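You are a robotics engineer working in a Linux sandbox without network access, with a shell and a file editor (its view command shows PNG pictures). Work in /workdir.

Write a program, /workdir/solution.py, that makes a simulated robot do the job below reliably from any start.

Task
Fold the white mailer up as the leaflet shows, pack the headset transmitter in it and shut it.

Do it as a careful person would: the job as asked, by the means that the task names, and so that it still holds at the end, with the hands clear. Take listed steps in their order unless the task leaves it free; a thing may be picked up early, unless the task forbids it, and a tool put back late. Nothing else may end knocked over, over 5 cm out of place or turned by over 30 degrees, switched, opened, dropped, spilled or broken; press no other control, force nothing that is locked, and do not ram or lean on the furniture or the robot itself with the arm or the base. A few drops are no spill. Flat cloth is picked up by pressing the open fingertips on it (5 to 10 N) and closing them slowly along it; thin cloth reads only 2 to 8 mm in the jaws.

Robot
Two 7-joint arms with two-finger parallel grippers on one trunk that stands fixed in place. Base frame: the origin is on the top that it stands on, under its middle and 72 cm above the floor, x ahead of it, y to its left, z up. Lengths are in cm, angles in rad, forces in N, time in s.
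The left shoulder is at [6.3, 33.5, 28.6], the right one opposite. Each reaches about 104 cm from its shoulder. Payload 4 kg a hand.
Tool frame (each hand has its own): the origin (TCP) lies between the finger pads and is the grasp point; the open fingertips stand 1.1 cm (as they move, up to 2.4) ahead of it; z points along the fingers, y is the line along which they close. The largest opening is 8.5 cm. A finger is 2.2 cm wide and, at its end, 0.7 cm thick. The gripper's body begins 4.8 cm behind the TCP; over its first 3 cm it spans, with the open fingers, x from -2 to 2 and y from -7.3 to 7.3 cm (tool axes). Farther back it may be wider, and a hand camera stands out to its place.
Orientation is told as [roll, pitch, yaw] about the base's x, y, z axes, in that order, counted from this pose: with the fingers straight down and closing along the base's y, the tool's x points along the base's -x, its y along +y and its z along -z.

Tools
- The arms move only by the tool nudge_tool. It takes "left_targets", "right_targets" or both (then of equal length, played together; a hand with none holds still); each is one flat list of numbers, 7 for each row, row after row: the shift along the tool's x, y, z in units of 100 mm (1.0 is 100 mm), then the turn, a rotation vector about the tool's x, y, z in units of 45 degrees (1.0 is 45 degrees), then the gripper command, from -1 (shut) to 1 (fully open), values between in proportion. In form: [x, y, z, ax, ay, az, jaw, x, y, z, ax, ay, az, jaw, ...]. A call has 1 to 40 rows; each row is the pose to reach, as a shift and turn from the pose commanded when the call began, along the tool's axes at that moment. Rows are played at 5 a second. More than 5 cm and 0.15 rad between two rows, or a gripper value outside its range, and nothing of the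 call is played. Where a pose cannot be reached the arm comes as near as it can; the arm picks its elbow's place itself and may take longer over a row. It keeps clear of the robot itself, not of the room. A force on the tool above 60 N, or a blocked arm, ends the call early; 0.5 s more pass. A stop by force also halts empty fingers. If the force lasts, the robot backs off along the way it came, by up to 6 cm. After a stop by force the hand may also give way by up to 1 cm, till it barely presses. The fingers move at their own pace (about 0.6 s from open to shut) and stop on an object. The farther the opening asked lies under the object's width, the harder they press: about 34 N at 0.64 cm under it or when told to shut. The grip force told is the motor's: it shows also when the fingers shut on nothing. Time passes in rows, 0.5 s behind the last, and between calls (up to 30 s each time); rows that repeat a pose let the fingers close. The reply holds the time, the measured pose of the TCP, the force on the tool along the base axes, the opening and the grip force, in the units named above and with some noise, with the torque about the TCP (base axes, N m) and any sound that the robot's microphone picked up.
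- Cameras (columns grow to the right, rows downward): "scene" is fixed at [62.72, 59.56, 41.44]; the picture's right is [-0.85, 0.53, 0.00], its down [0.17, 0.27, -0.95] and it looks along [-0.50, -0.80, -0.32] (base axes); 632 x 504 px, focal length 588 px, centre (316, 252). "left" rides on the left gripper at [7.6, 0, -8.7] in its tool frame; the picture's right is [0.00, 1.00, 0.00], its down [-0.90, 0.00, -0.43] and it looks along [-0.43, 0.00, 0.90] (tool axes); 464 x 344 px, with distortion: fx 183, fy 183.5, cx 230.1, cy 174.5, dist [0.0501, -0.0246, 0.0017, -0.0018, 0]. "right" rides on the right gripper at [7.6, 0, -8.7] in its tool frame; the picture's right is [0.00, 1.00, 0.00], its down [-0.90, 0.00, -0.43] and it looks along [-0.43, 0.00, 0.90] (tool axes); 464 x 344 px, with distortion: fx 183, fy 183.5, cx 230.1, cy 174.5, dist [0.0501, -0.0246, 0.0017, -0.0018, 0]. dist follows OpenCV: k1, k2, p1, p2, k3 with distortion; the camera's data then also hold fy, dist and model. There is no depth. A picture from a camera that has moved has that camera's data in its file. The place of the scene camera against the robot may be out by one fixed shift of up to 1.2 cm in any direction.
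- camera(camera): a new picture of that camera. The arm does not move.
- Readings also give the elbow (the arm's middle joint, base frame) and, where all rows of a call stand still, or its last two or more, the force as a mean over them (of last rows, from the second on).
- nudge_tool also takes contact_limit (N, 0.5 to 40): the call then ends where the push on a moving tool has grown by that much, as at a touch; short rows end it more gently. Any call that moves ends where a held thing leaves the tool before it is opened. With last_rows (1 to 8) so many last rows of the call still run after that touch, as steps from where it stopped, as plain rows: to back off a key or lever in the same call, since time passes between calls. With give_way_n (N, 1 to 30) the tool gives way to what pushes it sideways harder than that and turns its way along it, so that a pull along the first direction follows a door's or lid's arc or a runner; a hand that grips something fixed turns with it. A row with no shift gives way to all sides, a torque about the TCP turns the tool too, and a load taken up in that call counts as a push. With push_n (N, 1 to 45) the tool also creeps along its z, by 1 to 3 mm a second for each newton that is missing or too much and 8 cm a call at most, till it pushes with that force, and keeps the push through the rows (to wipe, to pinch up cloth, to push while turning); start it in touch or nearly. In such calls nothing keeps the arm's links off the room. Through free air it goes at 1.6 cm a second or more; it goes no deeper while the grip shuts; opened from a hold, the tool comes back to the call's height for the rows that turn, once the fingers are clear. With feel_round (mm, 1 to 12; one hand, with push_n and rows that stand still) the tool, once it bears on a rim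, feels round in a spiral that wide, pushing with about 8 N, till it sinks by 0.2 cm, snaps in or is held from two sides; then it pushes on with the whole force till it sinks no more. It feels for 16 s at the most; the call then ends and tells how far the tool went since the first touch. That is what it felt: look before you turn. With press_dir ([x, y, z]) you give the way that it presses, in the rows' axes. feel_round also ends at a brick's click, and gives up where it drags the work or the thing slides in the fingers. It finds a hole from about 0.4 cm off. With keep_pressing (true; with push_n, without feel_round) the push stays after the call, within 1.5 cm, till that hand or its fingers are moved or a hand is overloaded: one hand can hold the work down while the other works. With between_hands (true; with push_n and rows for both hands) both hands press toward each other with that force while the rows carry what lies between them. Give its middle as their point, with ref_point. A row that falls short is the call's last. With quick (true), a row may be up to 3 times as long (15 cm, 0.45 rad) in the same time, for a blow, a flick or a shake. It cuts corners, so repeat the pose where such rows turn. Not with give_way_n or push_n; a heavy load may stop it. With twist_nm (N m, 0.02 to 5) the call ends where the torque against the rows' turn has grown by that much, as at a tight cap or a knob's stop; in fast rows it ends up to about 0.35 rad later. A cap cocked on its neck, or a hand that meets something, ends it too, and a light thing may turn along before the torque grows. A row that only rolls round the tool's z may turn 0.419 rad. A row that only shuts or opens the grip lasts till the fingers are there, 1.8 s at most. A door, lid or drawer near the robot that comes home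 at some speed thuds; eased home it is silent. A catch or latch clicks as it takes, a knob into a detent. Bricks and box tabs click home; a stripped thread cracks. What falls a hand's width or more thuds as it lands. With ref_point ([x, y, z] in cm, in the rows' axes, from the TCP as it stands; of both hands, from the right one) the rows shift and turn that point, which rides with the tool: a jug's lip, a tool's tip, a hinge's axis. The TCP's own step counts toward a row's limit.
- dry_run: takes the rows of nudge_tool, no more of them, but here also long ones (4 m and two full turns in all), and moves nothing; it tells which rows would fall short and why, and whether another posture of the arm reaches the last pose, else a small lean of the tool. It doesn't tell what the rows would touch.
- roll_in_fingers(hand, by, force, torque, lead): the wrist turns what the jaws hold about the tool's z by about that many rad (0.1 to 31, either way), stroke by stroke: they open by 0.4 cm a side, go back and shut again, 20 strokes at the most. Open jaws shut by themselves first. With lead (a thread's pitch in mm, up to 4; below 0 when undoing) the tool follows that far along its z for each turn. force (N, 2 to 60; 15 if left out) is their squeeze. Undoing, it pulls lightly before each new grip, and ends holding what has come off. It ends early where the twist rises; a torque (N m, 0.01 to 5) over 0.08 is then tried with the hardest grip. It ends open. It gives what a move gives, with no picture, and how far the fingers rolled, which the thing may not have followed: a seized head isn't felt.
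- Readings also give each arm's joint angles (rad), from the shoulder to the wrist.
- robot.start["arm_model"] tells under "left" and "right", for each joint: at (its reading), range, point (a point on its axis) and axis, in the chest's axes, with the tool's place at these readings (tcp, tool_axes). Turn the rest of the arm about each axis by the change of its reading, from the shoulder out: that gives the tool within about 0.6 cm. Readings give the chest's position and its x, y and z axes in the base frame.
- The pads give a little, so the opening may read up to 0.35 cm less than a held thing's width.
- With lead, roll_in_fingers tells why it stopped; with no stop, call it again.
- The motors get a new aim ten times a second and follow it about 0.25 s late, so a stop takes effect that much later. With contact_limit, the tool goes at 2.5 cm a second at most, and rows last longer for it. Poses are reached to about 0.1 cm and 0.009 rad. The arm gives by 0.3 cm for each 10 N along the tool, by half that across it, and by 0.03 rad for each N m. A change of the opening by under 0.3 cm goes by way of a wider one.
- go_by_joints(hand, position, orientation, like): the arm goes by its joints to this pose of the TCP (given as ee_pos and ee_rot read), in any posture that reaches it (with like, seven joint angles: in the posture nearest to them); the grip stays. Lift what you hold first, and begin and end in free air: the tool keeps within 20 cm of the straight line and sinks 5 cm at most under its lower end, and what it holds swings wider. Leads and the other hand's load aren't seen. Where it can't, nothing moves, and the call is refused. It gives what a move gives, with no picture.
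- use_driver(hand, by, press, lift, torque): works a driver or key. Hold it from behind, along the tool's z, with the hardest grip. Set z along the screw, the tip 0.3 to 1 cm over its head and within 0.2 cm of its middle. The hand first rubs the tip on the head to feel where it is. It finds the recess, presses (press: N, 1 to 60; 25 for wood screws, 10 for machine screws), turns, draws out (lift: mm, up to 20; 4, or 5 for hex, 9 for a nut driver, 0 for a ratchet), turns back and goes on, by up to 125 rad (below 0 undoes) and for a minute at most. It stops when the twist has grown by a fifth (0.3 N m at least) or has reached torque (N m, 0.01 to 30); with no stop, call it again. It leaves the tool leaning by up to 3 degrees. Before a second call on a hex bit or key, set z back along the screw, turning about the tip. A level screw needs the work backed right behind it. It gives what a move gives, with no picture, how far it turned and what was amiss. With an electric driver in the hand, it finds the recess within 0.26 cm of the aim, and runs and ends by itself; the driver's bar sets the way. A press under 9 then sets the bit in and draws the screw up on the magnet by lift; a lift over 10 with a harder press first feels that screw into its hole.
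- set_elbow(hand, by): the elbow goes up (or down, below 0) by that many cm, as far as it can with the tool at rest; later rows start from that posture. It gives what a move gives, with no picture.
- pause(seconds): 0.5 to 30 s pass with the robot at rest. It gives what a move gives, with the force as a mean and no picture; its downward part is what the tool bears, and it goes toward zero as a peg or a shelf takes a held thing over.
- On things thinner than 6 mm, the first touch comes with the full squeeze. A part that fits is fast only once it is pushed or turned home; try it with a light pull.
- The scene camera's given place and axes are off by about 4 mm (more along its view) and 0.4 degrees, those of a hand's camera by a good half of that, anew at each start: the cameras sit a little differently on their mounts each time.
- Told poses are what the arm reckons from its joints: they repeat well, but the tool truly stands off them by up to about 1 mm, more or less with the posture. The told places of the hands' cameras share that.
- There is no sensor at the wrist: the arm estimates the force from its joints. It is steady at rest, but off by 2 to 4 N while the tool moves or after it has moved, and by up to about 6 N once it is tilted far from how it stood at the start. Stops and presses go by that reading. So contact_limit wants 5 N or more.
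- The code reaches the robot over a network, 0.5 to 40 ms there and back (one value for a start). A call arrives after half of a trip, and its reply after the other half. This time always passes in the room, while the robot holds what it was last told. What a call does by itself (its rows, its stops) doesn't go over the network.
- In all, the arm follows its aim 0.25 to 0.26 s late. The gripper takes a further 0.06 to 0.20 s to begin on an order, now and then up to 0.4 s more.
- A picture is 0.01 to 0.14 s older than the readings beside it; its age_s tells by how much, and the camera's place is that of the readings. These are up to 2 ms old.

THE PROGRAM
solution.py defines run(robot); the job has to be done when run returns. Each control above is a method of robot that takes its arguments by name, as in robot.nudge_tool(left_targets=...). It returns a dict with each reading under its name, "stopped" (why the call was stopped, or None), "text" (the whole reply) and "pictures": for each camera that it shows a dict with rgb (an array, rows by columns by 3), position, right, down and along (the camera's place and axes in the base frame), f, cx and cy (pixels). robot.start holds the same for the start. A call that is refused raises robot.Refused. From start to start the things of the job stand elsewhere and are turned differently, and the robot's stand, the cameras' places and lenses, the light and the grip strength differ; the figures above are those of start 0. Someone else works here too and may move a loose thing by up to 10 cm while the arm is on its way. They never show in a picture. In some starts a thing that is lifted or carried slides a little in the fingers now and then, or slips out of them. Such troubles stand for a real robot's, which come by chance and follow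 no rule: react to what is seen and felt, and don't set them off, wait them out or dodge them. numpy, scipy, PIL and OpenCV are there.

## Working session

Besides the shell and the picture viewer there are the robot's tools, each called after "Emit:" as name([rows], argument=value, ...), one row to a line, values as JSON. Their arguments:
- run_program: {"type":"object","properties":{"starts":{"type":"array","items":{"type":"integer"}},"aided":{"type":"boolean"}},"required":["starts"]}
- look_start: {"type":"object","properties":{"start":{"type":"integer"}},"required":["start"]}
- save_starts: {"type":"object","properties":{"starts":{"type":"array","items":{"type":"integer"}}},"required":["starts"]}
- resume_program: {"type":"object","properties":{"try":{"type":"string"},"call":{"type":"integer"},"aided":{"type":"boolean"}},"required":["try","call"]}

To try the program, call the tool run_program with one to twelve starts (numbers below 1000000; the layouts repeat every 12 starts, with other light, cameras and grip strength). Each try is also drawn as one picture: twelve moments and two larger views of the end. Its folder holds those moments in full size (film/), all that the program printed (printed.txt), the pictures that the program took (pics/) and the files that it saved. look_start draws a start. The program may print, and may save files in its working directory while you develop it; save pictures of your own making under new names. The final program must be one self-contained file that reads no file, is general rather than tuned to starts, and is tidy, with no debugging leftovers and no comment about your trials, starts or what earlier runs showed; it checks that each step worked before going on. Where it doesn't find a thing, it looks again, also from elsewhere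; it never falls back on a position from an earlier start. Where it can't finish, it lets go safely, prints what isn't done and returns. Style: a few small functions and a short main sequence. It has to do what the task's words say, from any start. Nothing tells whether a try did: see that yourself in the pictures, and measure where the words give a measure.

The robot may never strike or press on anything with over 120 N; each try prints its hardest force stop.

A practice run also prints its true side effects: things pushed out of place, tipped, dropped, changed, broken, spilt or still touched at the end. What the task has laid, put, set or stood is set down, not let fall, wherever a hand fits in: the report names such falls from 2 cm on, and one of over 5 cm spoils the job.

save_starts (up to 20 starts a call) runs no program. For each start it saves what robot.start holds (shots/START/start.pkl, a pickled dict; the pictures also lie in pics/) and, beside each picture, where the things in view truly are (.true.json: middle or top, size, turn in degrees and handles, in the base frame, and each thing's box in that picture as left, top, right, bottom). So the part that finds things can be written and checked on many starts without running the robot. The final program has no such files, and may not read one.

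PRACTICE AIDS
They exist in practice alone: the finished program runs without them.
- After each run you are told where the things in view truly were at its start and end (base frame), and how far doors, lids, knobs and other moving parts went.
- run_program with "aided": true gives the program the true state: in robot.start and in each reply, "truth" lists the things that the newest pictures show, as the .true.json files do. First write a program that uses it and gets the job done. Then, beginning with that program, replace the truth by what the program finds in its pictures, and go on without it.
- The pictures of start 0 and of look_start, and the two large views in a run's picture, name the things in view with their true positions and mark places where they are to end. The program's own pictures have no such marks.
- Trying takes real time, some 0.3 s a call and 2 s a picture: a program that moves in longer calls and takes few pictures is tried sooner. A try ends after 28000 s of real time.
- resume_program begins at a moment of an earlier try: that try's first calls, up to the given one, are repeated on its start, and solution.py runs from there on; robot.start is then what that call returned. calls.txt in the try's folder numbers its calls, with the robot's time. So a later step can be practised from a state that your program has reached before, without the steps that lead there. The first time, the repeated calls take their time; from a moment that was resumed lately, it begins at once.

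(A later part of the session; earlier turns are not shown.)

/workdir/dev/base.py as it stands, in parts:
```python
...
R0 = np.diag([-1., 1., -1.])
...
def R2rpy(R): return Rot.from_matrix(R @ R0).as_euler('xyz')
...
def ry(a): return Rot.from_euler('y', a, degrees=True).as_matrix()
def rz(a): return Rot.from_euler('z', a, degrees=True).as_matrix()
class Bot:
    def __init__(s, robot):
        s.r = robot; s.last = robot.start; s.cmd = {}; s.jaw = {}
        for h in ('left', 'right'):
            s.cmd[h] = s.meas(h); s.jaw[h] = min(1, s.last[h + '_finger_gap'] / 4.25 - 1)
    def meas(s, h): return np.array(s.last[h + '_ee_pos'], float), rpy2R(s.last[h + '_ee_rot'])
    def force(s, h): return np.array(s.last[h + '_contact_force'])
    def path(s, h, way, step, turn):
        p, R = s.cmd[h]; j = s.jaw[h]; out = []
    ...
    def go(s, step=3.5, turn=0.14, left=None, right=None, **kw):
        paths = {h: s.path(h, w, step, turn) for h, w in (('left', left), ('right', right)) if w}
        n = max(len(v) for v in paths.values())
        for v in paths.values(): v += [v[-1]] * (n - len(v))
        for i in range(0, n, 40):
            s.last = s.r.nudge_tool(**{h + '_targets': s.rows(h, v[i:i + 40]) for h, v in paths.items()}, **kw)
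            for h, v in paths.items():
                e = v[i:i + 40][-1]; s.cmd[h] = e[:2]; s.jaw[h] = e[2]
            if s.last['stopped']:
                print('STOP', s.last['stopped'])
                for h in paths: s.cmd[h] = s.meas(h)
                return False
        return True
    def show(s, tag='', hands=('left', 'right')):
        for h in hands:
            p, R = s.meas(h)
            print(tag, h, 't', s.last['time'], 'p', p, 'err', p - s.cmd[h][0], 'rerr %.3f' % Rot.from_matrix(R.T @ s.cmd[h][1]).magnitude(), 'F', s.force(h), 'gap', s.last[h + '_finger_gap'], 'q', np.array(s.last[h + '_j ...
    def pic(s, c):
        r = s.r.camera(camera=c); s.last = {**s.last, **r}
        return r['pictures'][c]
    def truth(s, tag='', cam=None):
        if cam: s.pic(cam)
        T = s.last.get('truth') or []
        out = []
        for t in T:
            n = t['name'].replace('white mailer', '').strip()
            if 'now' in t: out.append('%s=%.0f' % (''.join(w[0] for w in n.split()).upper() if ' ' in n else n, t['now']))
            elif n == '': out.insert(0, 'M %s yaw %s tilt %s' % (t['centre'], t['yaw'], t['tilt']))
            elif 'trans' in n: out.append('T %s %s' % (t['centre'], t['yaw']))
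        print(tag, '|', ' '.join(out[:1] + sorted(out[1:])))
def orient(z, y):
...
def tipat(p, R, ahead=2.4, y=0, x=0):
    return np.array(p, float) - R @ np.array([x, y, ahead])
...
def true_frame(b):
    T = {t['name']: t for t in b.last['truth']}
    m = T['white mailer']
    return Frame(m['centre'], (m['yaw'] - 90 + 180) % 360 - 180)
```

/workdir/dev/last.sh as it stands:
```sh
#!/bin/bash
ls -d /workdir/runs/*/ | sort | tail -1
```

Emit:
run_program(starts=[1], aided=true)

```text
start 1: the program ran to its end; ended at 60 s after 34 calls; force stops 0; side effects: mailer is still touched; picture: runs/006_start1/film.png
truly, at the start (base frame, cm): white mailer middle [17.0, 0.8, 0.2], turned 96.0 degrees; headset transmitter middle [17.5, -33.5, 1.2], turned -142.0 degrees; white mailer inside top [16.6, 0.7, 0.3], turned 96.0 degrees; white mailer front wall middle [24.7, 1.7, 0.2], turned to 0.0 degrees (shut 90.0, open 0.0); white mailer left front ear middle [25.7, -8.6, 0.2], turned to -0.0 degrees (shut 90.0, open 0.0); white mailer right front ear middle [23.4, 11.8, 0.2], turned to -0.0 degrees (shut 90.0, open 0.0); white mailer left outer wall middle [18.2, -10.0, 0.2], turned to -0.0 degrees (shut 90.0, open 0.0); white mailer left wall top middle [18.5, -12.9, 0.2], turned to 0.0 degrees (shut 90.0, open 0.0); white mailer left inner wall middle [18.8, -15.7, 0.2], turned to 0.0 degrees (shut 90.0, open 0.0); white mailer right outer wall middle [15.7, 11.6, 0.2], turned to -0.0 degrees (shut 90.0, open 0.0); white mailer right wall top middle [15.4, 14.5, 0.2], turned to 0.0 degrees (shut 90.0, open 0.0); white mailer back wall middle [9.2, -0.1, 0.2], turned to -0.0 degrees (shut 90.0, open 0.0); white mailer left back ear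 middle [10.5, -10.3, 0.2], turned to 0.0 degrees (shut 90.0, open 0.0); white mailer right inner wall middle [15.1, 17.3, 0.2], turned to 0.0 degrees (shut 90.0, open 0.0); white mailer right back ear middle [8.2, 10.1, 0.2], turned to 0.0 degrees (shut 90.0, open 0.0); white mailer lid middle [1.6, -0.9, 0.2], turned to -0.0 degrees (shut 90.0, open 0.0)
truly, at the end (base frame, cm): white mailer middle [16.9, 0.7, 0.2], turned 96.0 degrees; headset transmitter middle [17.5, -33.5, 1.2], turned -142.0 degrees; white mailer inside top [16.5, 0.7, 0.3], turned 96.0 degrees; white mailer back wall middle [9.1, -0.1, 0.2], turned to 0.0 degrees (shut 90.0, open 0.0); white mailer right outer wall middle [15.7, 11.6, 0.2], turned to 0.0 degrees (shut 90.0, open 0.0); white mailer front wall middle [24.6, 1.6, 0.2], turned to 0.7 degrees (shut 90.0, open 0.0); white mailer right back ear middle [8.2, 10.1, 0.2], turned to 0.0 degrees (shut 90.0, open 0.0); white mailer left front ear middle [25.6, -8.6, 0.2], turned to -0.0 degrees (shut 90.0, open 0.0); white mailer right wall top middle [15.4, 14.4, 0.2], turned to -0.0 degrees (shut 90.0, open 0.0); white mailer right front ear middle [23.4, 11.8, 0.2], turned to 0.0 degrees (shut 90.0, open 0.0); white mailer lid middle [1.5, -0.9, 0.2], turned to -0.0 degrees (shut 90.0, open 0.0); white mailer right inner wall middle [15.1, 17.3, 0.2], turned to -0.0 degrees (shut 90.0, open 0.0); white mailer right lid wing middle [0.5, 8.1, 0.2], turned to 0.0 degrees (shut 90.0, open 0.0); white mailer left back ear middle [10.4, -10.3, 0.2], turned to 0.0 degrees (shut 90.0, open 0.0); white mailer left outer wall middle [18.1, -10.1, 0.2], turned to 0.0 degrees (shut 90.0, open 0.0); white mailer left wall top middle [18.4,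 -13.0, 0.2], turned to -0.0 degrees (shut 90.0, open 0.0)
truly, parts that move: white mailer front wall turns from 90 (shut) to 0 (open) degrees: 0 at the start, 0 to 0.8 on the way, 0.7 at the end; white mailer left front ear turns from 90 (shut) to 0 (open) degrees: -0 at the start, -0 to -0 on the way, -0 at the end; white mailer right front ear turns from 90 (shut) to 0 (open) degrees: -0 at the start, -0 to -0 on the way, 0 at the end; white mailer left outer wall turns from 90 (shut) to 0 (open) degrees: -0 at the start, -0 to -0 on the way, 0 at the end; white mailer left wall top turns from 90 (shut) to 0 (open) degrees: 0 at the start, 0 to 0 on the way, -0 at the end; white mailer left inner wall turns from 90 (shut) to 0 (open) degrees: 0 at the start, 0 to 0 on the way, -0 at the end; white mailer right outer wall turns from 90 (shut) to 0 (open) degrees: -0 at the start, -0 to -0 on the way, 0 at the end; white mailer right wall top turns from 90 (shut) to 0 (open) degrees: 0 at the start, 0 to 0 on the way, -0 at the end
7 -0.   -0.01] rerr 0.005 F [1.4 1.7 2. ] gap 0.0 q [-1.8  -0.61 -2.54  2.12 -0.62  0.59 -0.19]
 | M [16.9, 0.7, 0.2] yaw 96.0 tilt 0 BW=0 FW=1 LBE=0 LFE=-0 LOW=0 LWT=-0 RBE=0 RFE=0 RIW=-0 RLW=0 ROW=0 RWT=-0 T [17.5, -33.5, 1.2] -142.0 lid=-0
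released | M [16.9, 0.7, 0.2] yaw 96.0 tilt 0 BW=0 FW=1 LBE=0 LFE=-0 LOW=0 LWT=-0 RBE=0 RFE=0 RIW=-0 RLW=-0 ROW=0 RWT=-0 T [17.5, -33.5, 1.2] -142.0 lid=-0
a90 right t 28.3 p [23.9  -3.49  5.63] err [ 0.06  0.02 -0.02] rerr 0.005 F [ 0.3 -0.3  0.3] gap 0.0 q [-1.75 -0.59 -2.54  2.17 -0.63  0.56 -0.22]
 | M [16.9, 0.7, 0.2] yaw 96.0 tilt 0 BW=0 FW=1 LBE=0 LFE=-0 LOW=0 LWT=-0 RBE=0 RFE=0 RIW=-0 RLW=-0 ROW=0 RWT=-0 T [17.5, -33.5, 1.2] -142.0 lid=-0
released | M [16.9, 0.7, 0.2] yaw 96.0 tilt 0 BW=0 FW=1 LBE=0 LFE=-0 LOW=0 LWT=-0 RBE=0 RFE=0 RIW=-0 RLW=-0 ROW=0 RWT=-0 T [17.5, -33.5, 1.2] -142.0 lid=-0
 right t 33.7 p [24.07 -3.46  5.57] err [ 0.08  0.03 -0.03] rerr 0.005 F [1.3 0.5 0.1] gap 0.0 q [-1.76 -0.59 -2.55  2.16 -0.62  0.56 -0.23]
90 | M [16.9, 0.7, 0.2] yaw 96.0 tilt 0 BW=0 FW=1 LBE=0 LFE=-0 LOW=0 LWT=-0 RBE=0 RFE=0 RIW=-0 RLW=-0 ROW=0 RWT=-0 T [17.5, -33.5, 1.2] -142.0 lid=-0
 right t 35.0 p [23.2  -3.58  5.57] err [ 0.11  0.01 -0.03] rerr 0.005 F [ 0.9  0.4 -1.5] gap 0.0 q [-1.74 -0.58 -2.55  2.18 -0.63  0.55 -0.24]
push4.5 | M [16.9, 0.7, 0.2] yaw 96.0 tilt 0 BW=0 FW=1 LFE=-0 LIW=-0 LOW=0 LWT=-0 RBE=0 RFE=0 RIW=-0 RLW=-0 ROW=0 RWT=-0 T [17.5, -33.5, 1.2] -142.0 lid=-0
released | M [16.9, 0.7, 0.2] yaw 96.0 tilt 0 BW=0 FW=1 LBE=0 LFE=-0 LOW=0 LWT=-0 RBE=0 RFE=0 RIW=-0 RLW=-0 ROW=0 RWT=-0 T [17.5, -33.5, 1.2] -142.0 lid=-0
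 right t 41.2 p [22.14 -3.69  5.6 ] err [0.04 0.   0.  ] rerr 0.005 F [1.  0.9 0.3] gap 0.0 q [-1.71 -0.57 -2.56  2.2  -0.63  0.53 -0.26]
push3.5 | M [16.9, 0.7, 0.2] yaw 96.0 tilt 0 BW=0 FW=1 LFE=-0 LIW=-0 LOW=0 LWT=-0 RBE=0 RFE=0 RIW=-0 RLW=-0 ROW=0 RWT=-0 T [17.5, -33.5, 1.2] -142.0 lid=-0
released | M [16.9, 0.7, 0.2] yaw 96.0 tilt 0 BW=0 FW=1 LBE=0 LFE=-0 LOW=0 LWT=-0 RBE=0 RFE=0 RIW=-0 RLW=-0 ROW=0 RWT=-0 T [17.5, -33.5, 1.2] -142.0 lid=-0
wait | M [16.9, 0.7, 0.2] yaw 96.0 tilt 0 BW=0 FW=1 LBE=0 LFE=-0 LOW=0 LWT=-0 RBE=0 RFE=0 RIW=-0 RLW=0 ROW=0 RWT=-0 T [17.5, -33.5, 1.2] -142.0 lid=-0
wait | M [16.9, 0.7, 0.2] yaw 96.0 tilt 0 BW=0 FW=1 LBE=0 LFE=-0 LOW=0 LWT=-0 RBE=0 RFE=0 RIW=-0 RLW=0 ROW=0 RWT=-0 T [17.5, -33.5, 1.2] -142.0 lid=-0
wait | M [16.9, 0.7, 0.2] yaw 96.0 tilt 0 BW=0 FW=1 LBE=0 LFE=-0 LOW=0 LWT=-0 RBE=0 RFE=0 RIW=-0 RLW=0 ROW=0 RWT=-0 T [17.5, -33.5, 1.2] -142.0 lid=-0
```

```bash
cd $(/workdir/dev/last.sh); cut -c1-170 printed.txt | head -24; ls pics/*.png | tr '\n' ' '
```

```text
held left t 9.3 p [13.76  3.45  1.35] err [ 0.06 -0.02  0.4 ] rerr 0.003 F [ 1.4  0.9 11.3] gap 8.54 q [ 1.2   0.62 -0.14  2.32  0.36  0.22  1.37]
held right t 9.3 p [29.51 -2.94  2.44] err [ 0.05 -0.02 -0.01] rerr 0.005 F [ 2.   0.2 -0.3] gap 0.0 q [-1.93 -0.7  -2.62  2.07 -0.67  0.54 -0.1 ]
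u10.40 right t 10.6 p [29.05 -2.98  2.44] err [ 0.09 -0.01 -0.01] rerr 0.005 F [ 2.3 -1.4 -0.6] gap 0.0 q [-1.92 -0.7  -2.63  2.08 -0.68  0.53 -0.1 ]
u10.20 right t 11.7 p [28.85 -2.95  2.41] err [ 0.09  0.04 -0.04] rerr 0.004 F [ 3.6 -1.4 -1.1] gap 0.0 q [-1.92 -0.7  -2.62  2.08 -0.68  0.53 -0.1 ]
u10.05 right t 12.8 p [28.79 -3.01  2.42] err [ 0.18 -0.   -0.03] rerr 0.006 F [ 4.9 -0.1 -1.8] gap 0.0 q [-1.92 -0.69 -2.62  2.09 -0.68  0.52 -0.1 ]
touch | M [16.9, 0.8, 0.2] yaw 96.0 tilt 0 BW=0 FW=0 LBE=0 LFE=-0 LOW=0 LWT=-0 RBE=0 RFE=0 RIW=-0 RLW=0 ROW=0 RWT=-0 T [17.5, -33.5, 1.2] -142.0 lid=-0
a15 right t 14.3 p [28.54 -2.99  3.69] err [ 0.04  0.03 -0.02] rerr 0.005 F [ 0.6  0.8 -0.4] gap 0.0 q [-1.89 -0.67 -2.59  2.08 -0.65  0.56 -0.13]
 | M [16.9, 0.7, 0.2] yaw 96.0 tilt 0 BW=0 FW=1 LBE=0 LFE=-0 LOW=0 LWT=-0 RBE=0 RFE=0 RIW=-0 RLW=0 ROW=0 RWT=-0 T [17.5, -33.5, 1.2] -142.0 lid=-0
a30 right t 15.8 p [28.1  -3.04  4.91] err [0.08 0.03 0.04] rerr 0.005 F [1.2 0.9 0. ] gap 0.0 q [-1.85 -0.64 -2.56  2.09 -0.63  0.59 -0.15]
 | M [16.9, 0.7, 0.2] yaw 96.0 tilt 0 BW=0 FW=1 LBE=0 LFE=-0 LOW=0 LWT=-0 RBE=0 RFE=0 RIW=-0 RLW=0 ROW=0 RWT=-0 T [17.5, -33.5, 1.2] -142.0 lid=-0
released | M [16.9, 0.7, 0.2] yaw 96.0 tilt 0 BW=0 FW=1 LBE=0 LFE=-0 LOW=0 LWT=-0 RBE=0 RFE=0 RIW=-0 RLW=0 ROW=0 RWT=-0 T [17.5, -33.5, 1.2] -142.0 lid=-0
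a60 right t 21.8 p [26.32 -3.26  5.64] err [ 0.07 -0.   -0.01] rerr 0.005 F [1.4 1.7 2. ] gap 0.0 q [-1.8  -0.61 -2.54  2.12 -0.62  0.59 -0.19]
 | M [16.9, 0.7, 0.2] yaw 96.0 tilt 0 BW=0 FW=1 LBE=0 LFE=-0 LOW=0 LWT=-0 RBE=0 RFE=0 RIW=-0 RLW=0 ROW=0 RWT=-0 T [17.5, -33.5, 1.2] -142.0 lid=-0
released | M [16.9, 0.7, 0.2] yaw 96.0 tilt 0 BW=0 FW=1 LBE=0 LFE=-0 LOW=0 LWT=-0 RBE=0 RFE=0 RIW=-0 RLW=-0 ROW=0 RWT=-0 T [17.5, -33.5, 1.2] -142.0 lid=-0
a90 right t 28.3 p [23.9  -3.49  5.63] err [ 0.06  0.02 -0.02] rerr 0.005 F [ 0.3 -0.3  0.3] gap 0.0 q [-1.75 -0.59 -2.54  2.17 -0.63  0.56 -0.22]
 | M [16.9, 0.7, 0.2] yaw 96.0 tilt 0 BW=0 FW=1 LBE=0 LFE=-0 LOW=0 LWT=-0 RBE=0 RFE=0 RIW=-0 RLW=-0 ROW=0 RWT=-0 T [17.5, -33.5, 1.2] -142.0 lid=-0
released | M [16.9, 0.7, 0.2] yaw 96.0 tilt 0 BW=0 FW=1 LBE=0 LFE=-0 LOW=0 LWT=-0 RBE=0 RFE=0 RIW=-0 RLW=-0 ROW=0 RWT=-0 T [17.5, -33.5, 1.2] -142.0 lid=-0
 right t 33.7 p [24.07 -3.46  5.57] err [ 0.08  0.03 -0.03] rerr 0.005 F [1.3 0.5 0.1] gap 0.0 q [-1.76 -0.59 -2.55  2.16 -0.62  0.56 -0.23]
90 | M [16.9, 0.7, 0.2] yaw 96.0 tilt 0 BW=0 FW=1 LBE=0 LFE=-0 LOW=0 LWT=-0 RBE=0 RFE=0 RIW=-0 RLW=-0 ROW=0 RWT=-0 T [17.5, -33.5, 1.2] -142.0 lid=-0
 right t 35.0 p [23.2  -3.58  5.57] err [ 0.11  0.01 -0.03] rerr 0.005 F [ 0.9  0.4 -1.5] gap 0.0 q [-1.74 -0.58 -2.55  2.18 -0.63  0.55 -0.24]
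push4.5 | M [16.9, 0.7, 0.2] yaw 96.0 tilt 0 BW=0 FW=1 LFE=-0 LIW=-0 LOW=0 LWT=-0 RBE=0 RFE=0 RIW=-0 RLW=-0 ROW=0 RWT=-0 T [17.5, -33.5, 1.2] -142.0 lid=-0
released | M [16.9, 0.7, 0.2] yaw 96.0 tilt 0 BW=0 FW=1 LBE=0 LFE=-0 LOW=0 LWT=-0 RBE=0 RFE=0 RIW=-0 RLW=-0 ROW=0 RWT=-0 T [17.5, -33.5, 1.2] -142.0 lid=-0
 right t 41.2 p [22.14 -3.69  5.6 ] err [0.04 0.   0.  ] rerr 0.005 F [1.  0.9 0.3] gap 0.0 q [-1.71 -0.57 -2.56  2.2  -0.63  0.53 -0.26]
push3.5 | M [16.9, 0.7, 0.2] yaw 96.0 tilt 0 BW=0 FW=1 LFE=-0 LIW=-0 LOW=0 LWT=-0 RBE=0 RFE=0 RIW=-0 RLW=-0 ROW=0 RWT=-0 T [17.5, -33.5, 1.2] -142.0 lid=-0
pics/000_left.png pics/000_right.png pics/000_scene.png pics/009_scene.png pics/011_scene.png pics/013_scene.png pics/015_scene.png pics/017_scene.png pics/019_scene.png pics/021_scene.png pics/023_scene.png pics/025_scene.png pics/027_scene.png pics/029_scene.png pics/031_scene.png pics/033_scene.png 
```

```bash
cd /workdir; python3 - <<'EOF'
s=open('dev/base.py').read()
s=s.replace("class Bot:","""_LOG = []
def log(*a):
    with open('log.txt', 'a') as f: print(*a, file=f)
_PREV = {}
class Bot:""")
s=s.replace("print('STOP'","log('STOP'").replace("print(tag, h, 't', s.last['time'], 'p', p, 'err', p - s.cmd[h][0], 'rerr %.3f' % Rot.from_matrix(R.T @ s.cmd[h][1]).magnitude(), 'F', s.force(h), 'gap', s.last[h + '_finger_gap'], 'q', np.array(s.last[h + '_joint angles']))",
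 "log(tag, h[0], 'err', p - s.cmd[h][0], '%.3f' % Rot.from_matrix(R.T @ s.cmd[h][1]).magnitude(), 'F', s.force(h), 'gap', s.last[h + '_finger_gap'], *(['p', p, 'q', np.array(s.last[h + '_joint angles'])] if q else []))")
s=s.replace("def show(s, tag='', hands=('left', 'right')):","def show(s, tag='', hands=('left', 'right'), q=False):")
s=s.replace("print(tag, '|', ' '.join(out[:1] + sorted(out[1:])))","""new = []
        for o in out[:1] + sorted(out[1:]):
            o = o.replace('=-0', '=0'); k = o.split('=')[0].split()[0]
            if _PREV.get(k, k + '=0') != o: new.append(o)
            _PREV[k] = o
        log(tag, '|', ' '.join(new))""")
s=s.replace("            if s.last['stopped']:","""            for l in s.last['text'].split('\\n'):
                if 'out of reach' in l or 'sound' in l or 'hear' in l: log('   !', l[:200])
            if s.last['stopped']:""")
s=s.replace("    def pic(s, c):","""    def joints(s, h, p, R, like=None):
        kw = {} if like is None else {'like': [float(v) for v in like]}
        s.last = s.r.go_by_joints(hand=h, position=[float(v) for v in p], orientation=[float(v) for v in R2rpy(R)], **kw)
        s.cmd[h] = (np.array(p, float), R)
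    def pic(s, c):""")
open('dev/base.py','w').write(s)
EOF
cat > dev/e5.py <<'EOF'
def run(robot):
    b = Bot(robot)
    F = true_frame(b)
    RL = F.R @ R0
    b.go(left=[(F(0, 0, 20), RL), (F(-2, 0, 3), RL)])
    b.go(step=.5, left=[(F(-2, 0, 1.2), RL)] * 3)
    for k in range(3):
        p = b.cmd['left'][0] + [2.5, 0, 0]
        b.go(step=.5, turn=0.02, left=[(p, R0)]); b.truth('drag', 'scene'); b.show('', ['left'])
    F = true_frame(b); RL = F.R @ R0
    b.go(left=[(b.cmd['left'][0] + [0, 0, 2], None), (F(-3, 3, 3), RL)])
    b.go(step=.5, left=[(F(-3, 3, 0.95), RL)] * 3)
    RR = F.R @ ry(40) @ rz(270) @ R0
    def tip(u, z): return (tipat(F(u, -4, z), RR), RR, -1)
    b.joints('right', tip(15, 10)[0], RR, [0.6, 1.2, 0, 1.2, 0, 1.5, 0]); b.show('', ['right'], True)
    b.go(right=[tip(14, -1.5), tip(14, -1.5), tip(14, -1.5)]); b.truth('', 'scene')
    b.go(step=.5, right=[tip(9.8, -1.5), tip(9.3, 0.8)]); b.truth('lift', 'scene'); b.show('', ['right'])
    for u, z in ((8.8, 1.2), (7.5, 2.5), (5.8, 3.2), (4.5, 3.2), (3.0, 3.0), (1.8, 1.9)):
        b.go(step=.5, right=[tip(u, z)] * 3); b.truth('push %.1f %.1f' % (u, z), 'scene'); b.show('', ['right'])
        b.go(step=1, right=[tip(u + 2.5, z + .5), tip(11, 1)]); b.truth('released')
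    for k in range(3):
        b.last = robot.pause(seconds=5); b.truth('wait')
    b.truth('', 'scene')
EOF
cat dev/base.py dev/e5.py > solution.py
```

```text
(no output)
```

Emit:
run_program(starts=[0], aided=true)

```text
start 0: the program ran to its end; ended at 78 s after 37 calls; force stops 0; side effects: mailer is still touched; picture: runs/007_start0/film.png
truly, at the start (base frame, cm): white mailer middle [21.2, -1.5, 0.2], turned 98.0 degrees; headset transmitter middle [23.2, -35.9, 1.2], turned 133.0 degrees; white mailer inside top [20.9, -1.5, 0.3], turned 98.0 degrees; white mailer left front ear middle [30.3, -10.6, 0.2], turned to -0.0 degrees (shut 90.0, open 0.0); white mailer front wall middle [28.9, -0.4, 0.2], turned to 0.0 degrees (shut 90.0, open 0.0); white mailer left inner wall middle [23.6, -17.9, 0.2], turned to 0.0 degrees (shut 90.0, open 0.0); white mailer right front ear middle [27.4, 9.8, 0.2], turned to -0.0 degrees (shut 90.0, open 0.0); white mailer left wall top middle [23.2, -15.1, 0.2], turned to 0.0 degrees (shut 90.0, open 0.0)
truly, at the end (base frame, cm): white mailer middle [26.4, -1.8, 0.2], turned 93.0 degrees; headset transmitter middle [23.2, -35.9, 1.2], turned 133.0 degrees; white mailer inside top [26.0, -1.9, 0.3], turned 93.0 degrees; white mailer back wall middle [18.6, -2.3, 0.2], turned to 0.1 degrees (shut 90.0, open 0.0); white mailer front wall middle [34.1, -1.4, 0.5], turned to 7.3 degrees (shut 90.0, open 0.0); white mailer right outer wall middle [25.8, 9.0, 0.2], turned to 0.2 degrees (shut 90.0, open 0.0); white mailer right back ear middle [18.2, 8.0, 0.2], turned to 0.0 degrees (shut 90.0, open 0.0); white mailer left front ear middle [34.6, -11.7, 0.5], turned to 0.0 degrees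 (shut 90.0, open 0.0); white mailer right wall top middle [25.6, 11.9, 0.2], turned to -0.0 degrees (shut 90.0, open 0.0); white mailer right front ear middle [33.5, 8.8, 0.5], turned to 0.0 degrees (shut 90.0, open 0.0); white mailer lid middle [11.0, -2.7, 0.2], turned to -0.0 degrees (shut 90.0, open 0.0); white mailer right inner wall middle [25.5, 14.8, 0.2], turned to -0.0 degrees (shut 90.0, open 0.0); white mailer right lid wing middle [10.4, 6.3, 0.2], turned to 0.2 degrees (shut 90.0, open 0.0); white mailer left back ear middle [19.3, -12.5, 0.2], turned to 0.0 degrees (shut 90.0, open 0.0); white mailer left outer wall middle [27.0, -12.7, 0.2], turned to 0.1 degrees (shut 90.0, open 0.0); white mailer left wall top middle [27.2, -15.6, 0.2], turned to -0.0 degrees (shut 90.0, open 0.0)
truly, parts that move: white mailer left front ear turns from 90 (shut) to 0 (open) degrees: -0 at the start, -0 to -0 on the way, 0 at the end; white mailer front wall turns from 90 (shut) to 0 (open) degrees: 0 at the start, 0 to 29.9 on the way, 7.3 at the end; white mailer left inner wall turns from 90 (shut) to 0 (open) degrees: 0 at the start, 0 to 0 on the way, -0 at the end; white mailer right front ear turns from 90 (shut) to 0 (open) degrees: -0 at the start, -0 to -0 on the way, 0 at the end; white mailer left wall top turns from 90 (shut) to 0 (open) degrees: 0 at the start, 0 to 0 on the way, -0 at the end; white mailer back wall turns from 90 (shut) to 0 (open) degrees: -0 at the start, -0 to 2.3 on the way, 0.1 at the end; white mailer left outer wall turns from 90 (shut) to 0 (open) degrees: -0 at the start, -0 to 0.2 on the way, 0.1 at the end; white mailer right outer wall turns from 90 (shut) to 0 (open) degrees: -0 at the start, -0 to 0.2 on the way, 0.2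 at the end
```

```bash
cd $(/workdir/dev/last.sh); cut -c1-200 log.txt
```

```text
drag | M [23.0, -1.6, 0.2] yaw 95.0 tilt 0 T [23.2, -35.9, 1.2] 133.0
 l err [-0.09 -0.08  0.18] 0.003 F [-2.4 -0.2  6.7] gap 8.56
drag | M [24.9, -1.6, 0.2] yaw 94.0 tilt 0
 l err [-0.02 -0.02  0.15] 0.002 F [-3.5 -0.2  7. ] gap 8.56
drag | M [26.7, -1.6, 0.2] yaw 95.0 tilt 0
 l err [-0.06 -0.04  0.17] 0.003 F [-4.2 -0.7  6. ] gap 8.56
 r err [ 0.03 -0.01  0.  ] 0.007 F [-0.7  0.7 -0.8] gap 8.52 p [43.56 -4.15 11.84] q [ 0.2   1.2  -0.84  0.94  0.32  1.78  0.8 ]
 | M [26.7, -1.7, 0.2] yaw 95.0 tilt 0
lift | M [26.3, -1.8, 0.4] yaw 93.0 tilt 2 BW=2 FW=18
 r err [ 0.51 -0.23 -0.08] 0.011 F [ 8.5 -1.9 -3.3] gap 0.0
push 8.8 1.2 | M [26.2, -1.8, 0.2] yaw 93.0 tilt 1 BW=1 FW=30
 r err [ 0.56 -0.27  0.08] 0.011 F [ 8.9 -2.2 -1.3] gap 0.0
released | M [26.3, -1.8, 0.2] yaw 93.0 tilt 0 BW=0 FW=11
push 7.5 2.5 | 
 r err [ 0.04  0.01 -0.02] 0.004 F [ 0.2  0.2 -0.8] gap 0.0
released | 
push 5.8 3.2 | 
 r err [0.01 0.   0.04] 0.004 F [0.3 1.4 0.2] gap 0.0
released | 
push 4.5 3.2 | 
 r err [0.05 0.03 0.01] 0.004 F [-0.5  0.3  0.5] gap 0.0
released | M [26.4, -1.8, 0.2] yaw 93.0 tilt 0
push 3.0 3.0 | FW=10
 r err [-0.   -0.02  0.02] 0.004 F [-0.1  0.4 -0.6] gap 0.0
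released | 
push 1.8 1.9 | FW=7
 r err [0.03 0.01 0.03] 0.004 F [ 0.6 -0.4  0.8] gap 0.0
released | 
wait | 
wait | 
wait | 
 | 
```

```bash
cd /workdir; tail -2 runs/007_start0/calls.txt; cat > dev/e6.py <<'EOF'
def run(robot):
    b = Bot(robot)
    b.cmd['left'] = (b.cmd['left'][0] - [0, 0, .4], b.cmd['left'][1])
    F = true_frame(b)
    RR = F.R @ ry(40) @ rz(180) @ R0
    def tip(u, z): return (tipat(F(u, -3, z), RR, x=-1.1), RR, -1)
    b.go(right=[tip(13, 4), tip(13, -1.5)]); b.show('', ['right'], True)
    b.go(step=.5, right=[tip(9.0, -1.0)]); b.truth('under', 'scene'); b.show('', ['right'])
    for a in (15, 30, 45, 60, 75, 90, 105, 120, 135):
        r = 4.0; s, c = np.sin(np.radians(a)), np.cos(np.radians(a))
        b.go(step=.5, right=[tip(5.25 + r * np.cos(np.radians(x)) + .15 * np.sin(np.radians(x)), .15 + r * np.sin(np.radians(x)) - .15 * np.cos(np.radians(x))) for x in np.arange(a - 30 if a > 30 else 0, a + 1, 5)] + [(None, None)] * 5)
        b.truth('push %d' % a); b.show('', ['right'])
        x = max(a - 45, 0)
        b.go(step=.5, right=[tip(5.25 + r * np.cos(np.radians(y)), .15 + r * np.sin(np.radians(y)) - .15) for y in np.arange(a, x - 1, -5)] + [(None, None)] * 3)
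        b.truth('released'); b.show('', ['right'])
    b.go(right=[tip(13, 4)])
    for k in range(3):
        b.last = robot.pause(seconds=5); b.truth('wait')
    b.truth('', 'scene')
EOF
cat dev/base.py dev/e6.py > solution.py
```

```text
36 78.0 s pause
37 78.0 s camera
```

Emit:
resume_program(try="007_start0", call=36, aided=true)

```text
start 0: the program ran to its end; ended at 159 s after 26 calls; force stops 0; side effects: mailer is still touched; picture: runs/008_start0/film.png
truly, at the start (base frame, cm): white mailer middle [21.2, -1.5, 0.2], turned 98.0 degrees; headset transmitter middle [23.2, -35.9, 1.2], turned 133.0 degrees; white mailer inside top [20.9, -1.5, 0.3], turned 98.0 degrees; white mailer left front ear middle [30.3, -10.6, 0.2], turned to -0.0 degrees (shut 90.0, open 0.0); white mailer front wall middle [28.9, -0.4, 0.2], turned to 0.0 degrees (shut 90.0, open 0.0); white mailer left inner wall middle [23.6, -17.9, 0.2], turned to 0.0 degrees (shut 90.0, open 0.0); white mailer right front ear middle [27.4, 9.8, 0.2], turned to -0.0 degrees (shut 90.0, open 0.0); white mailer left wall top middle [23.2, -15.1, 0.2], turned to 0.0 degrees (shut 90.0, open 0.0)
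truly, at the end (base frame, cm): white mailer middle [26.4, -1.9, 0.2], turned 93.0 degrees; headset transmitter middle [23.2, -35.9, 1.2], turned 133.0 degrees; white mailer inside top [26.0, -1.9, 0.3], turned 93.0 degrees; white mailer back wall middle [18.6, -2.3, 0.2], turned to 0.3 degrees (shut 90.0, open 0.0); white mailer right outer wall middle [25.8, 9.0, 0.2], turned to 0.1 degrees (shut 90.0, open 0.0); white mailer right back ear middle [18.2, 7.9, 0.2], turned to 0.0 degrees (shut 90.0, open 0.0); white mailer front wall middle [32.4, -1.6, 2.5], turned to 71.3 degrees (shut 90.0, open 0.0); white mailer right wall top middle [25.7, 11.8, 0.2], turned to -0.0 degrees (shut 90.0, open 0.0); white mailer right front ear middle [31.9, 8.6, 2.4], turned to -0.1 degrees (shut 90.0, open 0.0); white mailer left front ear middle [32.9, -11.9, 2.4], turned to -0.0 degrees (shut 90.0, open 0.0); white mailer lid middle [10.9, -2.7, 0.2], turned to -0.0 degrees (shut 90.0, open 0.0); white mailer right inner wall middle [25.5, 14.7, 0.2], turned to -0.0 degrees (shut 90.0, open 0.0); white mailer right lid wing middle [10.4, 6.3, 0.2], turned to 0.2 degrees (shut 90.0, open 0.0); white mailer left back ear middle [19.2, -12.6, 0.2], turned to 0.0 degrees (shut 90.0, open 0.0); white mailer left outer wall middle [26.9, -12.8, 0.2], turned to 0.1 degrees (shut 90.0, open 0.0); white mailer left wall top middle [27.1, -15.7, 0.2], turned to -0.0 degrees (shut 90.0, open 0.0)
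truly, parts that move: white mailer left front ear turns from 90 (shut) to 0 (open) degrees: -0 at the start, -0 to -0 on the way, -0 at the end; white mailer front wall turns from 90 (shut) to 0 (open) degrees: 0 at the start, 0 to 130.9 on the way, 71.3 at the end; white mailer left inner wall turns from 90 (shut) to 0 (open) degrees: 0 at the start, 0 to 0 on the way, -0 at the end; white mailer right front ear turns from 90 (shut) to 0 (open) degrees: -0 at the start, -0.2 to -0 on the way, -0.1 at the end; white mailer left wall top turns from 90 (shut) to 0 (open) degrees: 0 at the start, 0 to 0 on the way, -0 at the end; white mailer back wall turns from 90 (shut) to 0 (open) degrees: -0 at the start, -0 to 3 on the way, 0.3 at the end; white mailer left outer wall turns from 90 (shut) to 0 (open) degrees: -0 at the start, -0 to 0.2 on the way, 0.1 at the end; white mailer right outer wall turns from 90 (shut) to 0 (open) degrees: -0 at the start, -0 to 0.3 on the way, 0.1 at the end
```

```bash
cd $(/workdir/dev/last.sh); cut -c1-200 log.txt
```

```text
 r err [-0.05  0.04 -0.  ] 0.005 F [-0.6  0.7 -0.9] gap 0.0 p [41.87 -3.95 -0.37] q [ 0.34  1.25 -0.37  1.05  0.02  1.5  -0.53]
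under | M [26.4, -1.8, 0.2] yaw 93.0 tilt 0 FW=7 T [23.2, -35.9, 1.2] 133.0
 r err [0.02 0.02 0.04] 0.003 F [0.8 0.4 0.1] gap 0.0
push 15 | M [26.4, -1.8, 0.2] yaw 93.0 tilt 1 BW=1 FW=20
 r err [ 0.05  0.03 -0.  ] 0.002 F [ 0.9 -0.4 -2.8] gap 0.0
released | M [26.4, -1.8, 0.2] yaw 93.0 tilt 0 BW=0 FW=13
 r err [-0.02  0.03  0.05] 0.003 F [ 0.4  1.8 -0.4] gap 0.0
push 30 | M [26.4, -1.9, 0.4] yaw 93.0 tilt 2 BW=2 FW=28
 r err [0.05 0.   0.04] 0.005 F [ 2.9 -0.3 -2.5] gap 0.0
released | M [26.4, -1.9, 0.2] yaw 93.0 tilt 0 BW=0 FW=13
 r err [0.02 0.04 0.04] 0.003 F [ 0.5  1.1 -0.1] gap 0.0
push 45 | M [26.4, -1.9, 0.4] yaw 93.0 tilt 3 BW=3 FW=38
 r err [ 0.07 -0.03  0.06] 0.004 F [ 3.7 -1.6 -4.4] gap 0.0
released | M [26.4, -1.9, 0.2] yaw 93.0 tilt 0 BW=0 FW=17
 r err [-0.02  0.04  0.07] 0.004 F [0.1 0.  1.1] gap 0.0
push 60 | M [26.4, -1.9, 0.4] yaw 93.0 tilt 3 BW=3 FW=51
 r err [ 0.17 -0.04  0.09] 0.008 F [ 4.2  0.  -2.7] gap 0.0
released | M [26.4, -1.9, 0.2] yaw 93.0 tilt 0 BW=0 FW=24
 r err [0.01 0.04 0.04] 0.004 F [-1.3  0.6 -0.1] gap 0.0
push 75 | M [26.3, -1.9, 0.3] yaw 93.0 tilt 2 BW=2 FW=66
 r err [ 0.25 -0.02  0.09] 0.009 F [ 4.4  0.2 -1.1] gap 0.0
released | M [26.4, -1.9, 0.2] yaw 93.0 tilt 0 BW=0 FW=35
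 r err [-0.02  0.03  0.04] 0.004 F [1.2 1.1 0.2] gap 0.0
push 90 | M [26.4, -1.9, 0.2] yaw 93.0 tilt 1 BW=1 FW=85
 r err [ 0.13 -0.03  0.08] 0.008 F [ 4.5 -1.2 -2.1] gap 0.0
released | M [26.4, -1.9, 0.2] yaw 93.0 tilt 0 BW=0 FW=47
 r err [-0.06 -0.01  0.04] 0.004 F [-1.9  2.2 -0.3] gap 0.0
push 105 | FW=101
 r err [0.11 0.05 0.1 ] 0.006 F [ 4.8 -0.7  0.3] gap 0.0
released | FW=61
 r err [-0.05  0.01  0.06] 0.004 F [-1.   0.5 -0.7] gap 0.0
push 120 | M [26.3, -1.9, 0.2] yaw 93.0 tilt 0 FW=115
 r err [0.15 0.02 0.12] 0.006 F [ 3.3  1.6 -0.1] gap 0.0
released | FW=75
 r err [0.02 0.03 0.1 ] 0.004 F [ 1.  -0.9  0.1] gap 0.0
push 135 | FW=131
 r err [0.06 0.02 0.17] 0.005 F [ 2.8 -0.4  0.6] gap 0.0
released | FW=90
 r err [-0.01  0.03  0.05] 0.003 F [0.8 0.6 0.5] gap 0.0
wait | FW=71
wait | M [26.4, -1.9, 0.2] yaw 93.0 tilt 0
wait | 
 | 
```

```bash
cd /workdir; tail -2 runs/008_start0/calls.txt; cat > dev/e7.py <<'EOF'
def run(robot):
    b = Bot(robot)
    b.cmd['left'] = (b.cmd['left'][0] - [0, 0, .4], b.cmd['left'][1])
    F = true_frame(b)
    RR = F.R @ ry(25) @ rz(180) @ R0
    def tip(u, z): return (tipat(F(u, -6, z), RR, x=-1.1), RR, -1)
    def at(x, r=3.8): return tip(5.25 + r * np.cos(np.radians(x)) + .15 * np.sin(np.radians(x)), .15 + r * np.sin(np.radians(x)) - .15 * np.cos(np.radians(x)))
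    b.go(right=[tip(11, 3), at(55)]); b.truth('start', 'scene')
    for a, hold in ((130, 0), (130, 10), (150, 0), (165, 0), (178, 0), (178, 10)):
        b.go(step=.7, right=[at(x) for x in np.arange(60, a + 1, 2)][::5] + [at(a)] * 3)
        b.truth('push %d' % a); b.show('', ['right'])
        if hold: b.last = robot.pause(seconds=hold)
        b.go(step=1.2, right=[at(x) for x in np.arange(a, 50, -15)] + [at(50)] * 2)
        b.truth('released')
    for k in range(3):
        b.last = robot.pause(seconds=10); b.truth('wait')
    b.truth('', 'scene')
EOF
cat dev/base.py dev/e7.py > solution.py
```

```text
61 158.8 s pause
62 158.8 s camera
```

Emit:
resume_program(try="008_start0", call=61, aided=true)

```text
start 0: the program ran to its end; ended at 246 s after 20 calls; force stops 0; side effects: mailer is still touched; picture: runs/009_start0/film.png
truly, at the start (base frame, cm): white mailer middle [21.2, -1.5, 0.2], turned 98.0 degrees; headset transmitter middle [23.2, -35.9, 1.2], turned 133.0 degrees; white mailer inside top [20.9, -1.5, 0.3], turned 98.0 degrees; white mailer left front ear middle [30.3, -10.6, 0.2], turned to -0.0 degrees (shut 90.0, open 0.0); white mailer front wall middle [28.9, -0.4, 0.2], turned to 0.0 degrees (shut 90.0, open 0.0); white mailer left inner wall middle [23.6, -17.9, 0.2], turned to 0.0 degrees (shut 90.0, open 0.0); white mailer right front ear middle [27.4, 9.8, 0.2], turned to -0.0 degrees (shut 90.0, open 0.0); white mailer left wall top middle [23.2, -15.1, 0.2], turned to 0.0 degrees (shut 90.0, open 0.0)
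truly, at the end (base frame, cm): white mailer middle [26.4, -1.9, 0.2], turned 93.0 degrees; headset transmitter middle [23.2, -35.9, 1.2], turned 133.0 degrees; white mailer inside top [26.0, -1.9, 0.3], turned 93.0 degrees; white mailer left front ear middle [33.4, -11.3, 2.7], turned to -41.2 degrees (shut 90.0, open 0.0); white mailer back wall middle [18.6, -2.3, 0.2], turned to 0.2 degrees (shut 90.0, open 0.0); white mailer front wall middle [31.4, -1.7, 2.7], turned to 95.1 degrees (shut 90.0, open 0.0); white mailer right outer wall middle [25.8, 9.0, 0.2], turned to 0.1 degrees (shut 90.0, open 0.0); white mailer right back ear middle [18.2, 8.0, 0.2], turned to 0.0 degrees (shut 90.0, open 0.0); white mailer right wall top middle [25.7, 11.8, 0.2], turned to -0.0 degrees (shut 90.0, open 0.0); white mailer right front ear middle [32.4, 8.1, 2.7], turned to -41.2 degrees (shut 90.0, open 0.0); white mailer left outer wall middle [26.9, -12.8, 0.2], turned to 0.0 degrees (shut 90.0, open 0.0); white mailer lid middle [11.0, -2.7, 0.2], turned to -0.1 degrees (shut 90.0, open 0.0); white mailer left wall top middle [27.1, -15.7, 0.2], turned to -0.0 degrees (shut 90.0, open 0.0); white mailer right inner wall middle [25.6, 14.7, 0.2], turned to -0.0 degrees (shut 90.0, open 0.0); white mailer right lid wing middle [10.4, 6.3, 0.2], turned to 0.2 degrees (shut 90.0, open 0.0); white mailer left back ear middle [19.2, -12.6, 0.2], turned to 0.0 degrees (shut 90.0, open 0.0)
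truly, parts that move: white mailer left front ear turns from 90 (shut) to 0 (open) degrees: -0 at the start, -72.7 to -0 on the way, -41.2 at the end; white mailer front wall turns from 90 (shut) to 0 (open) degrees: 0 at the start, 0 to 159 on the way, 95.1 at the end; white mailer left inner wall turns from 90 (shut) to 0 (open) degrees: 0 at the start, 0 to 0 on the way, -0 at the end; white mailer right front ear turns from 90 (shut) to 0 (open) degrees: -0 at the start, -72.7 to -0 on the way, -41.2 at the end; white mailer left wall top turns from 90 (shut) to 0 (open) degrees: 0 at the start, 0 to 0 on the way, -0 at the end; white mailer back wall turns from 90 (shut) to 0 (open) degrees: 0.1 at the start, 0.1 to 3 on the way, 0.2 at the end; white mailer right outer wall turns from 90 (shut) to 0 (open) degrees: 0.2 at the start, 0.1 to 0.3 on the way, 0.1 at the end; white mailer right back ear turns from 90 (shut) to 0 (open) degrees: 0 at the start, 0 to 0.1 on the way, 0 at the end
```

```bash
cd $(/workdir/dev/last.sh); cut -c1-200 log.txt
```

```text
start | M [26.4, -1.9, 0.2] yaw 93.0 tilt 0 FW=71 T [23.2, -35.9, 1.2] 133.0
push 130 | FW=126
 r err [0.07 0.04 0.12] 0.004 F [ 3.2 -0.4  0.4] gap 0.0
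released | FW=72
push 130 | FW=126
 r err [0.07 0.09 0.14] 0.004 F [3.1 1.3 3.1] gap 0.0
released | FW=72
push 150 | FW=141 LFE=-12 RFE=-12
 r err [0.21 0.1  0.48] 0.004 F [ 4.5 -0.1 10.3] gap 0.0
released | FW=77 LFE=-1 RFE=-1
push 165 | FW=148 LFE=-30 RFE=-30
 r err [0.34 0.05 0.93] 0.007 F [ 4.6 -3.1 20. ] gap 0.0
released | FW=82 LFE=-15 RFE=-15
push 178 | FW=158 LFE=-66 RFE=-66
 r err [0.21 0.1  1.32] 0.004 F [ 0.4 -3.5 30. ] gap 0.0
released | FW=87 LFE=-32 RFE=-32
push 178 | FW=158 LFE=-70 RFE=-70
 r err [0.25 0.09 1.27] 0.005 F [ 2.1 -4.  30.5] gap 0.0
released | FW=95 LFE=-41 RFE=-41
wait | 
wait | 
wait | 
 | 
```

```bash
cd /workdir; cat > dev/e8.py <<'EOF'
def run(robot):
    b = Bot(robot)
    b.cmd['left'] = (b.cmd['left'][0] - [0, 0, .4], b.cmd['left'][1])
    F = true_frame(b)
    RR = F.R @ ry(25) @ rz(180) @ R0
    def tip(u, z): return (tipat(F(u, -6, z), RR, x=-1.1), RR, -1)
    def at(x, r=3.8): return tip(5.25 + r * np.cos(np.radians(x)) + .15 * np.sin(np.radians(x)), .15 + r * np.sin(np.radians(x)) - .15 * np.cos(np.radians(x)))
    b.go(right=[tip(11, 3), at(55)]); b.truth('start', 'scene')
    for a, hold in ((140, 0), (140, 0), (140, 15), (140, 0)):
        b.go(step=1.2, right=[at(x) for x in np.arange(70, a + 1, 14)] + [at(a)] * 2)
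        b.truth('push %d' % a); b.show('', ['right'])
        if hold: b.last = robot.pause(seconds=hold); b.truth('held')
        b.go(step=1.5, right=[at(x) for x in np.arange(a, 50, -20)] + [at(50)] * 2)
        b.truth('released')
    # side wing by friction
    R = F.R @ ry(10) @ rz(270) @ R0
    def face(v, z): return (tipat(F(0, v, z), R, x=1.1), R, -1)
    b.go(right=[tip(12, 8), face(-21, 8), face(-20, .25)]); b.show('', ['right'], True); b.truth('', 'scene')
    b.go(step=.3, right=[face(-18.6, .2)] * 3); b.show('touch', ['right']); b.truth()
    for v, z in ((-18.5, .7), (-18.3, 1.5), (-17.9, 2.6), (-16.5, 4.5), (-14, 6), (-11, 6.5), (-8, 6.5)):
        b.go(step=.4 if z < 3 else 1, right=[face(v, z)]); b.show('%.1f %.1f' % (v, z), ['right']); b.truth()
    b.truth('', 'scene')
    b.go(right=[face(-18, 8)]); b.truth('released', 'scene')
EOF
cat dev/base.py dev/e8.py > solution.py
```

```text
(no output)
```

Emit:
resume_program(try="008_start0", call=61, aided=true)

```text
start 0: the program ran to its end; ended at 208 s after 24 calls; force stops 0; side effects: mailer is still touched; picture: runs/010_start0/film.png
truly, at the start (base frame, cm): white mailer middle [21.2, -1.5, 0.2], turned 98.0 degrees; headset transmitter middle [23.2, -35.9, 1.2], turned 133.0 degrees; white mailer inside top [20.9, -1.5, 0.3], turned 98.0 degrees; white mailer left front ear middle [30.3, -10.6, 0.2], turned to -0.0 degrees (shut 90.0, open 0.0); white mailer front wall middle [28.9, -0.4, 0.2], turned to 0.0 degrees (shut 90.0, open 0.0); white mailer left inner wall middle [23.6, -17.9, 0.2], turned to 0.0 degrees (shut 90.0, open 0.0); white mailer right front ear middle [27.4, 9.8, 0.2], turned to -0.0 degrees (shut 90.0, open 0.0); white mailer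 left wall top middle [23.2, -15.1, 0.2], turned to 0.0 degrees (shut 90.0, open 0.0)
truly, at the end (base frame, cm): white mailer middle [26.4, -1.9, 0.2], turned 93.0 degrees; headset transmitter middle [23.2, -35.9, 1.2], turned 133.0 degrees; white mailer inside top [26.0, -2.0, 0.3], turned 93.0 degrees; white mailer back wall middle [18.6, -2.3, 0.2], turned to 0.2 degrees (shut 90.0, open 0.0); white mailer right outer wall middle [25.8, 9.0, 0.2], turned to 0.1 degrees (shut 90.0, open 0.0); white mailer right back ear middle [18.2, 7.9, 0.2], turned to 0.0 degrees (shut 90.0, open 0.0); white mailer front wall middle [32.0, -1.7, 2.6], turned to 80.3 degrees (shut 90.0, open 0.0); white mailer left inner wall middle [27.2, -18.5, 0.2], turned to -0.0 degrees (shut 90.0, open 0.0); white mailer right wall top middle [25.7, 11.8, 0.2], turned to -0.0 degrees (shut 90.0, open 0.0); white mailer right front ear middle [31.6, 8.6, 2.5], turned to -1.4 degrees (shut 90.0, open 0.0); white mailer left wall top middle [27.0, -15.7, 0.2], turned to -0.0 degrees (shut 90.0, open 0.0); white mailer left front ear middle [32.6, -11.9, 2.5], turned to -1.4 degrees (shut 90.0, open 0.0); white mailer lid middle [10.9, -2.7, 0.2], turned to -0.1 degrees (shut 90.0, open 0.0); white mailer left outer wall middle [26.9, -12.8, 0.2], turned to 0.0 degrees (shut 90.0, open 0.0); white mailer right inner wall middle [25.6, 14.7, 0.2], turned to -0.0 degrees (shut 90.0, open 0.0); white mailer right lid wing middle [10.4, 6.3, 0.2], turned to 0.2 degrees (shut 90.0, open 0.0)
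truly, parts that move: white mailer left front ear turns from 90 (shut) to 0 (open) degrees: -0 at the start, -1.7 to -0 on the way, -1.4 at the end; white mailer front wall turns from 90 (shut) to 0 (open) degrees: 0 at the start, 0 to 135.1 on the way, 80.3 at the end; white mailer left inner wall turns from 90 (shut) to 0 (open) degrees: 0 at the start, 0 to 0 on the way, -0 at the end; white mailer right front ear turns from 90 (shut) to 0 (open) degrees: -0 at the start, -1.7 to -0 on the way, -1.4 at the end; white mailer left wall top turns from 90 (shut) to 0 (open) degrees: 0 at the start, 0 to 0 on the way, -0 at the end; white mailer back wall turns from 90 (shut) to 0 (open) degrees: 0.3 at the start, 0.2 to 0.3 on the way, 0.2 at the end; white mailer right outer wall turns from 90 (shut) to 0 (open) degrees: 0.1 at the start, 0.1 to 0.1 on the way, 0.1 at the end; white mailer right back ear turns from 90 (shut) to 0 (open) degrees: 0 at the start, 0 to 0 on the way, 0 at the end
```

```bash
cd $(/workdir/dev/last.sh); cut -c1-200 log.txt
```

```text
start | M [26.4, -1.9, 0.2] yaw 93.0 tilt 0 FW=71 T [23.2, -35.9, 1.2] 133.0
push 140 | FW=135 LFE=-1 RFE=-1
 r err [0.12 0.07 0.23] 0.003 F [ 3.4 -0.7  2.7] gap 0.0
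released | FW=74
push 140 | FW=135
 r err [0.1  0.09 0.21] 0.003 F [ 3.7 -1.   3.6] gap 0.0
released | FW=76
push 140 | FW=135 LFE=-2 RFE=-2
 r err [0.11 0.06 0.2 ] 0.004 F [3.6 0.9 2.9] gap 0.0
held | M [26.3, -1.9, 0.2] yaw 93.0 tilt 0
released | FW=80 LFE=-1 RFE=-1
push 140 | FW=135 LFE=-2 RFE=-2
 r err [0.11 0.1  0.2 ] 0.002 F [3.5 1.1 3.4] gap 0.0
released | FW=80 LFE=-1 RFE=-1
 r err [-0.05  0.01  0.16] 0.004 F [-0.7 -0.3 -0.8] gap 0.0 p [ 27.87 -22.94   2.77] q [-0.11  0.68 -0.64  2.35  0.71  0.5   0.5 ]
 | 
touch r err [0.02 0.02 0.14] 0.003 F [ 0.3 -1.1  0.3] gap 0.0
 | M [26.4, -1.9, 0.2] yaw 93.0 tilt 0
-18.5 0.7 r err [0.03 0.02 0.1 ] 0.001 F [ 0.7 -0.2 -0.4] gap 0.0
 | 
-18.3 1.5 r err [0.01 0.07 0.08] 0.001 F [ 0.3 -0.2 -0.1] gap 0.0
 | 
-17.9 2.6 r err [-0.02  0.06  0.13] 0.001 F [-0.8 -0.1 -0.2] gap 0.0
 | 
-16.5 4.5 r err [0.04 0.11 0.17] 0.001 F [-0.6 -0.1 -0.5] gap 0.0
 | 
-14.0 6.0 r err [-0.02  0.08  0.11] 0.002 F [ 0.1 -1.  -0.8] gap 0.0
 | 
-11.0 6.5 r err [0.   0.06 0.1 ] 0.002 F [ 0.6 -0.9  0.9] gap 0.0
 | 
-8.0 6.5 r err [-0.02  0.06  0.1 ] 0.003 F [ 0.5 -1.5  0.8] gap 0.0
 | 
 | 
released | 
```

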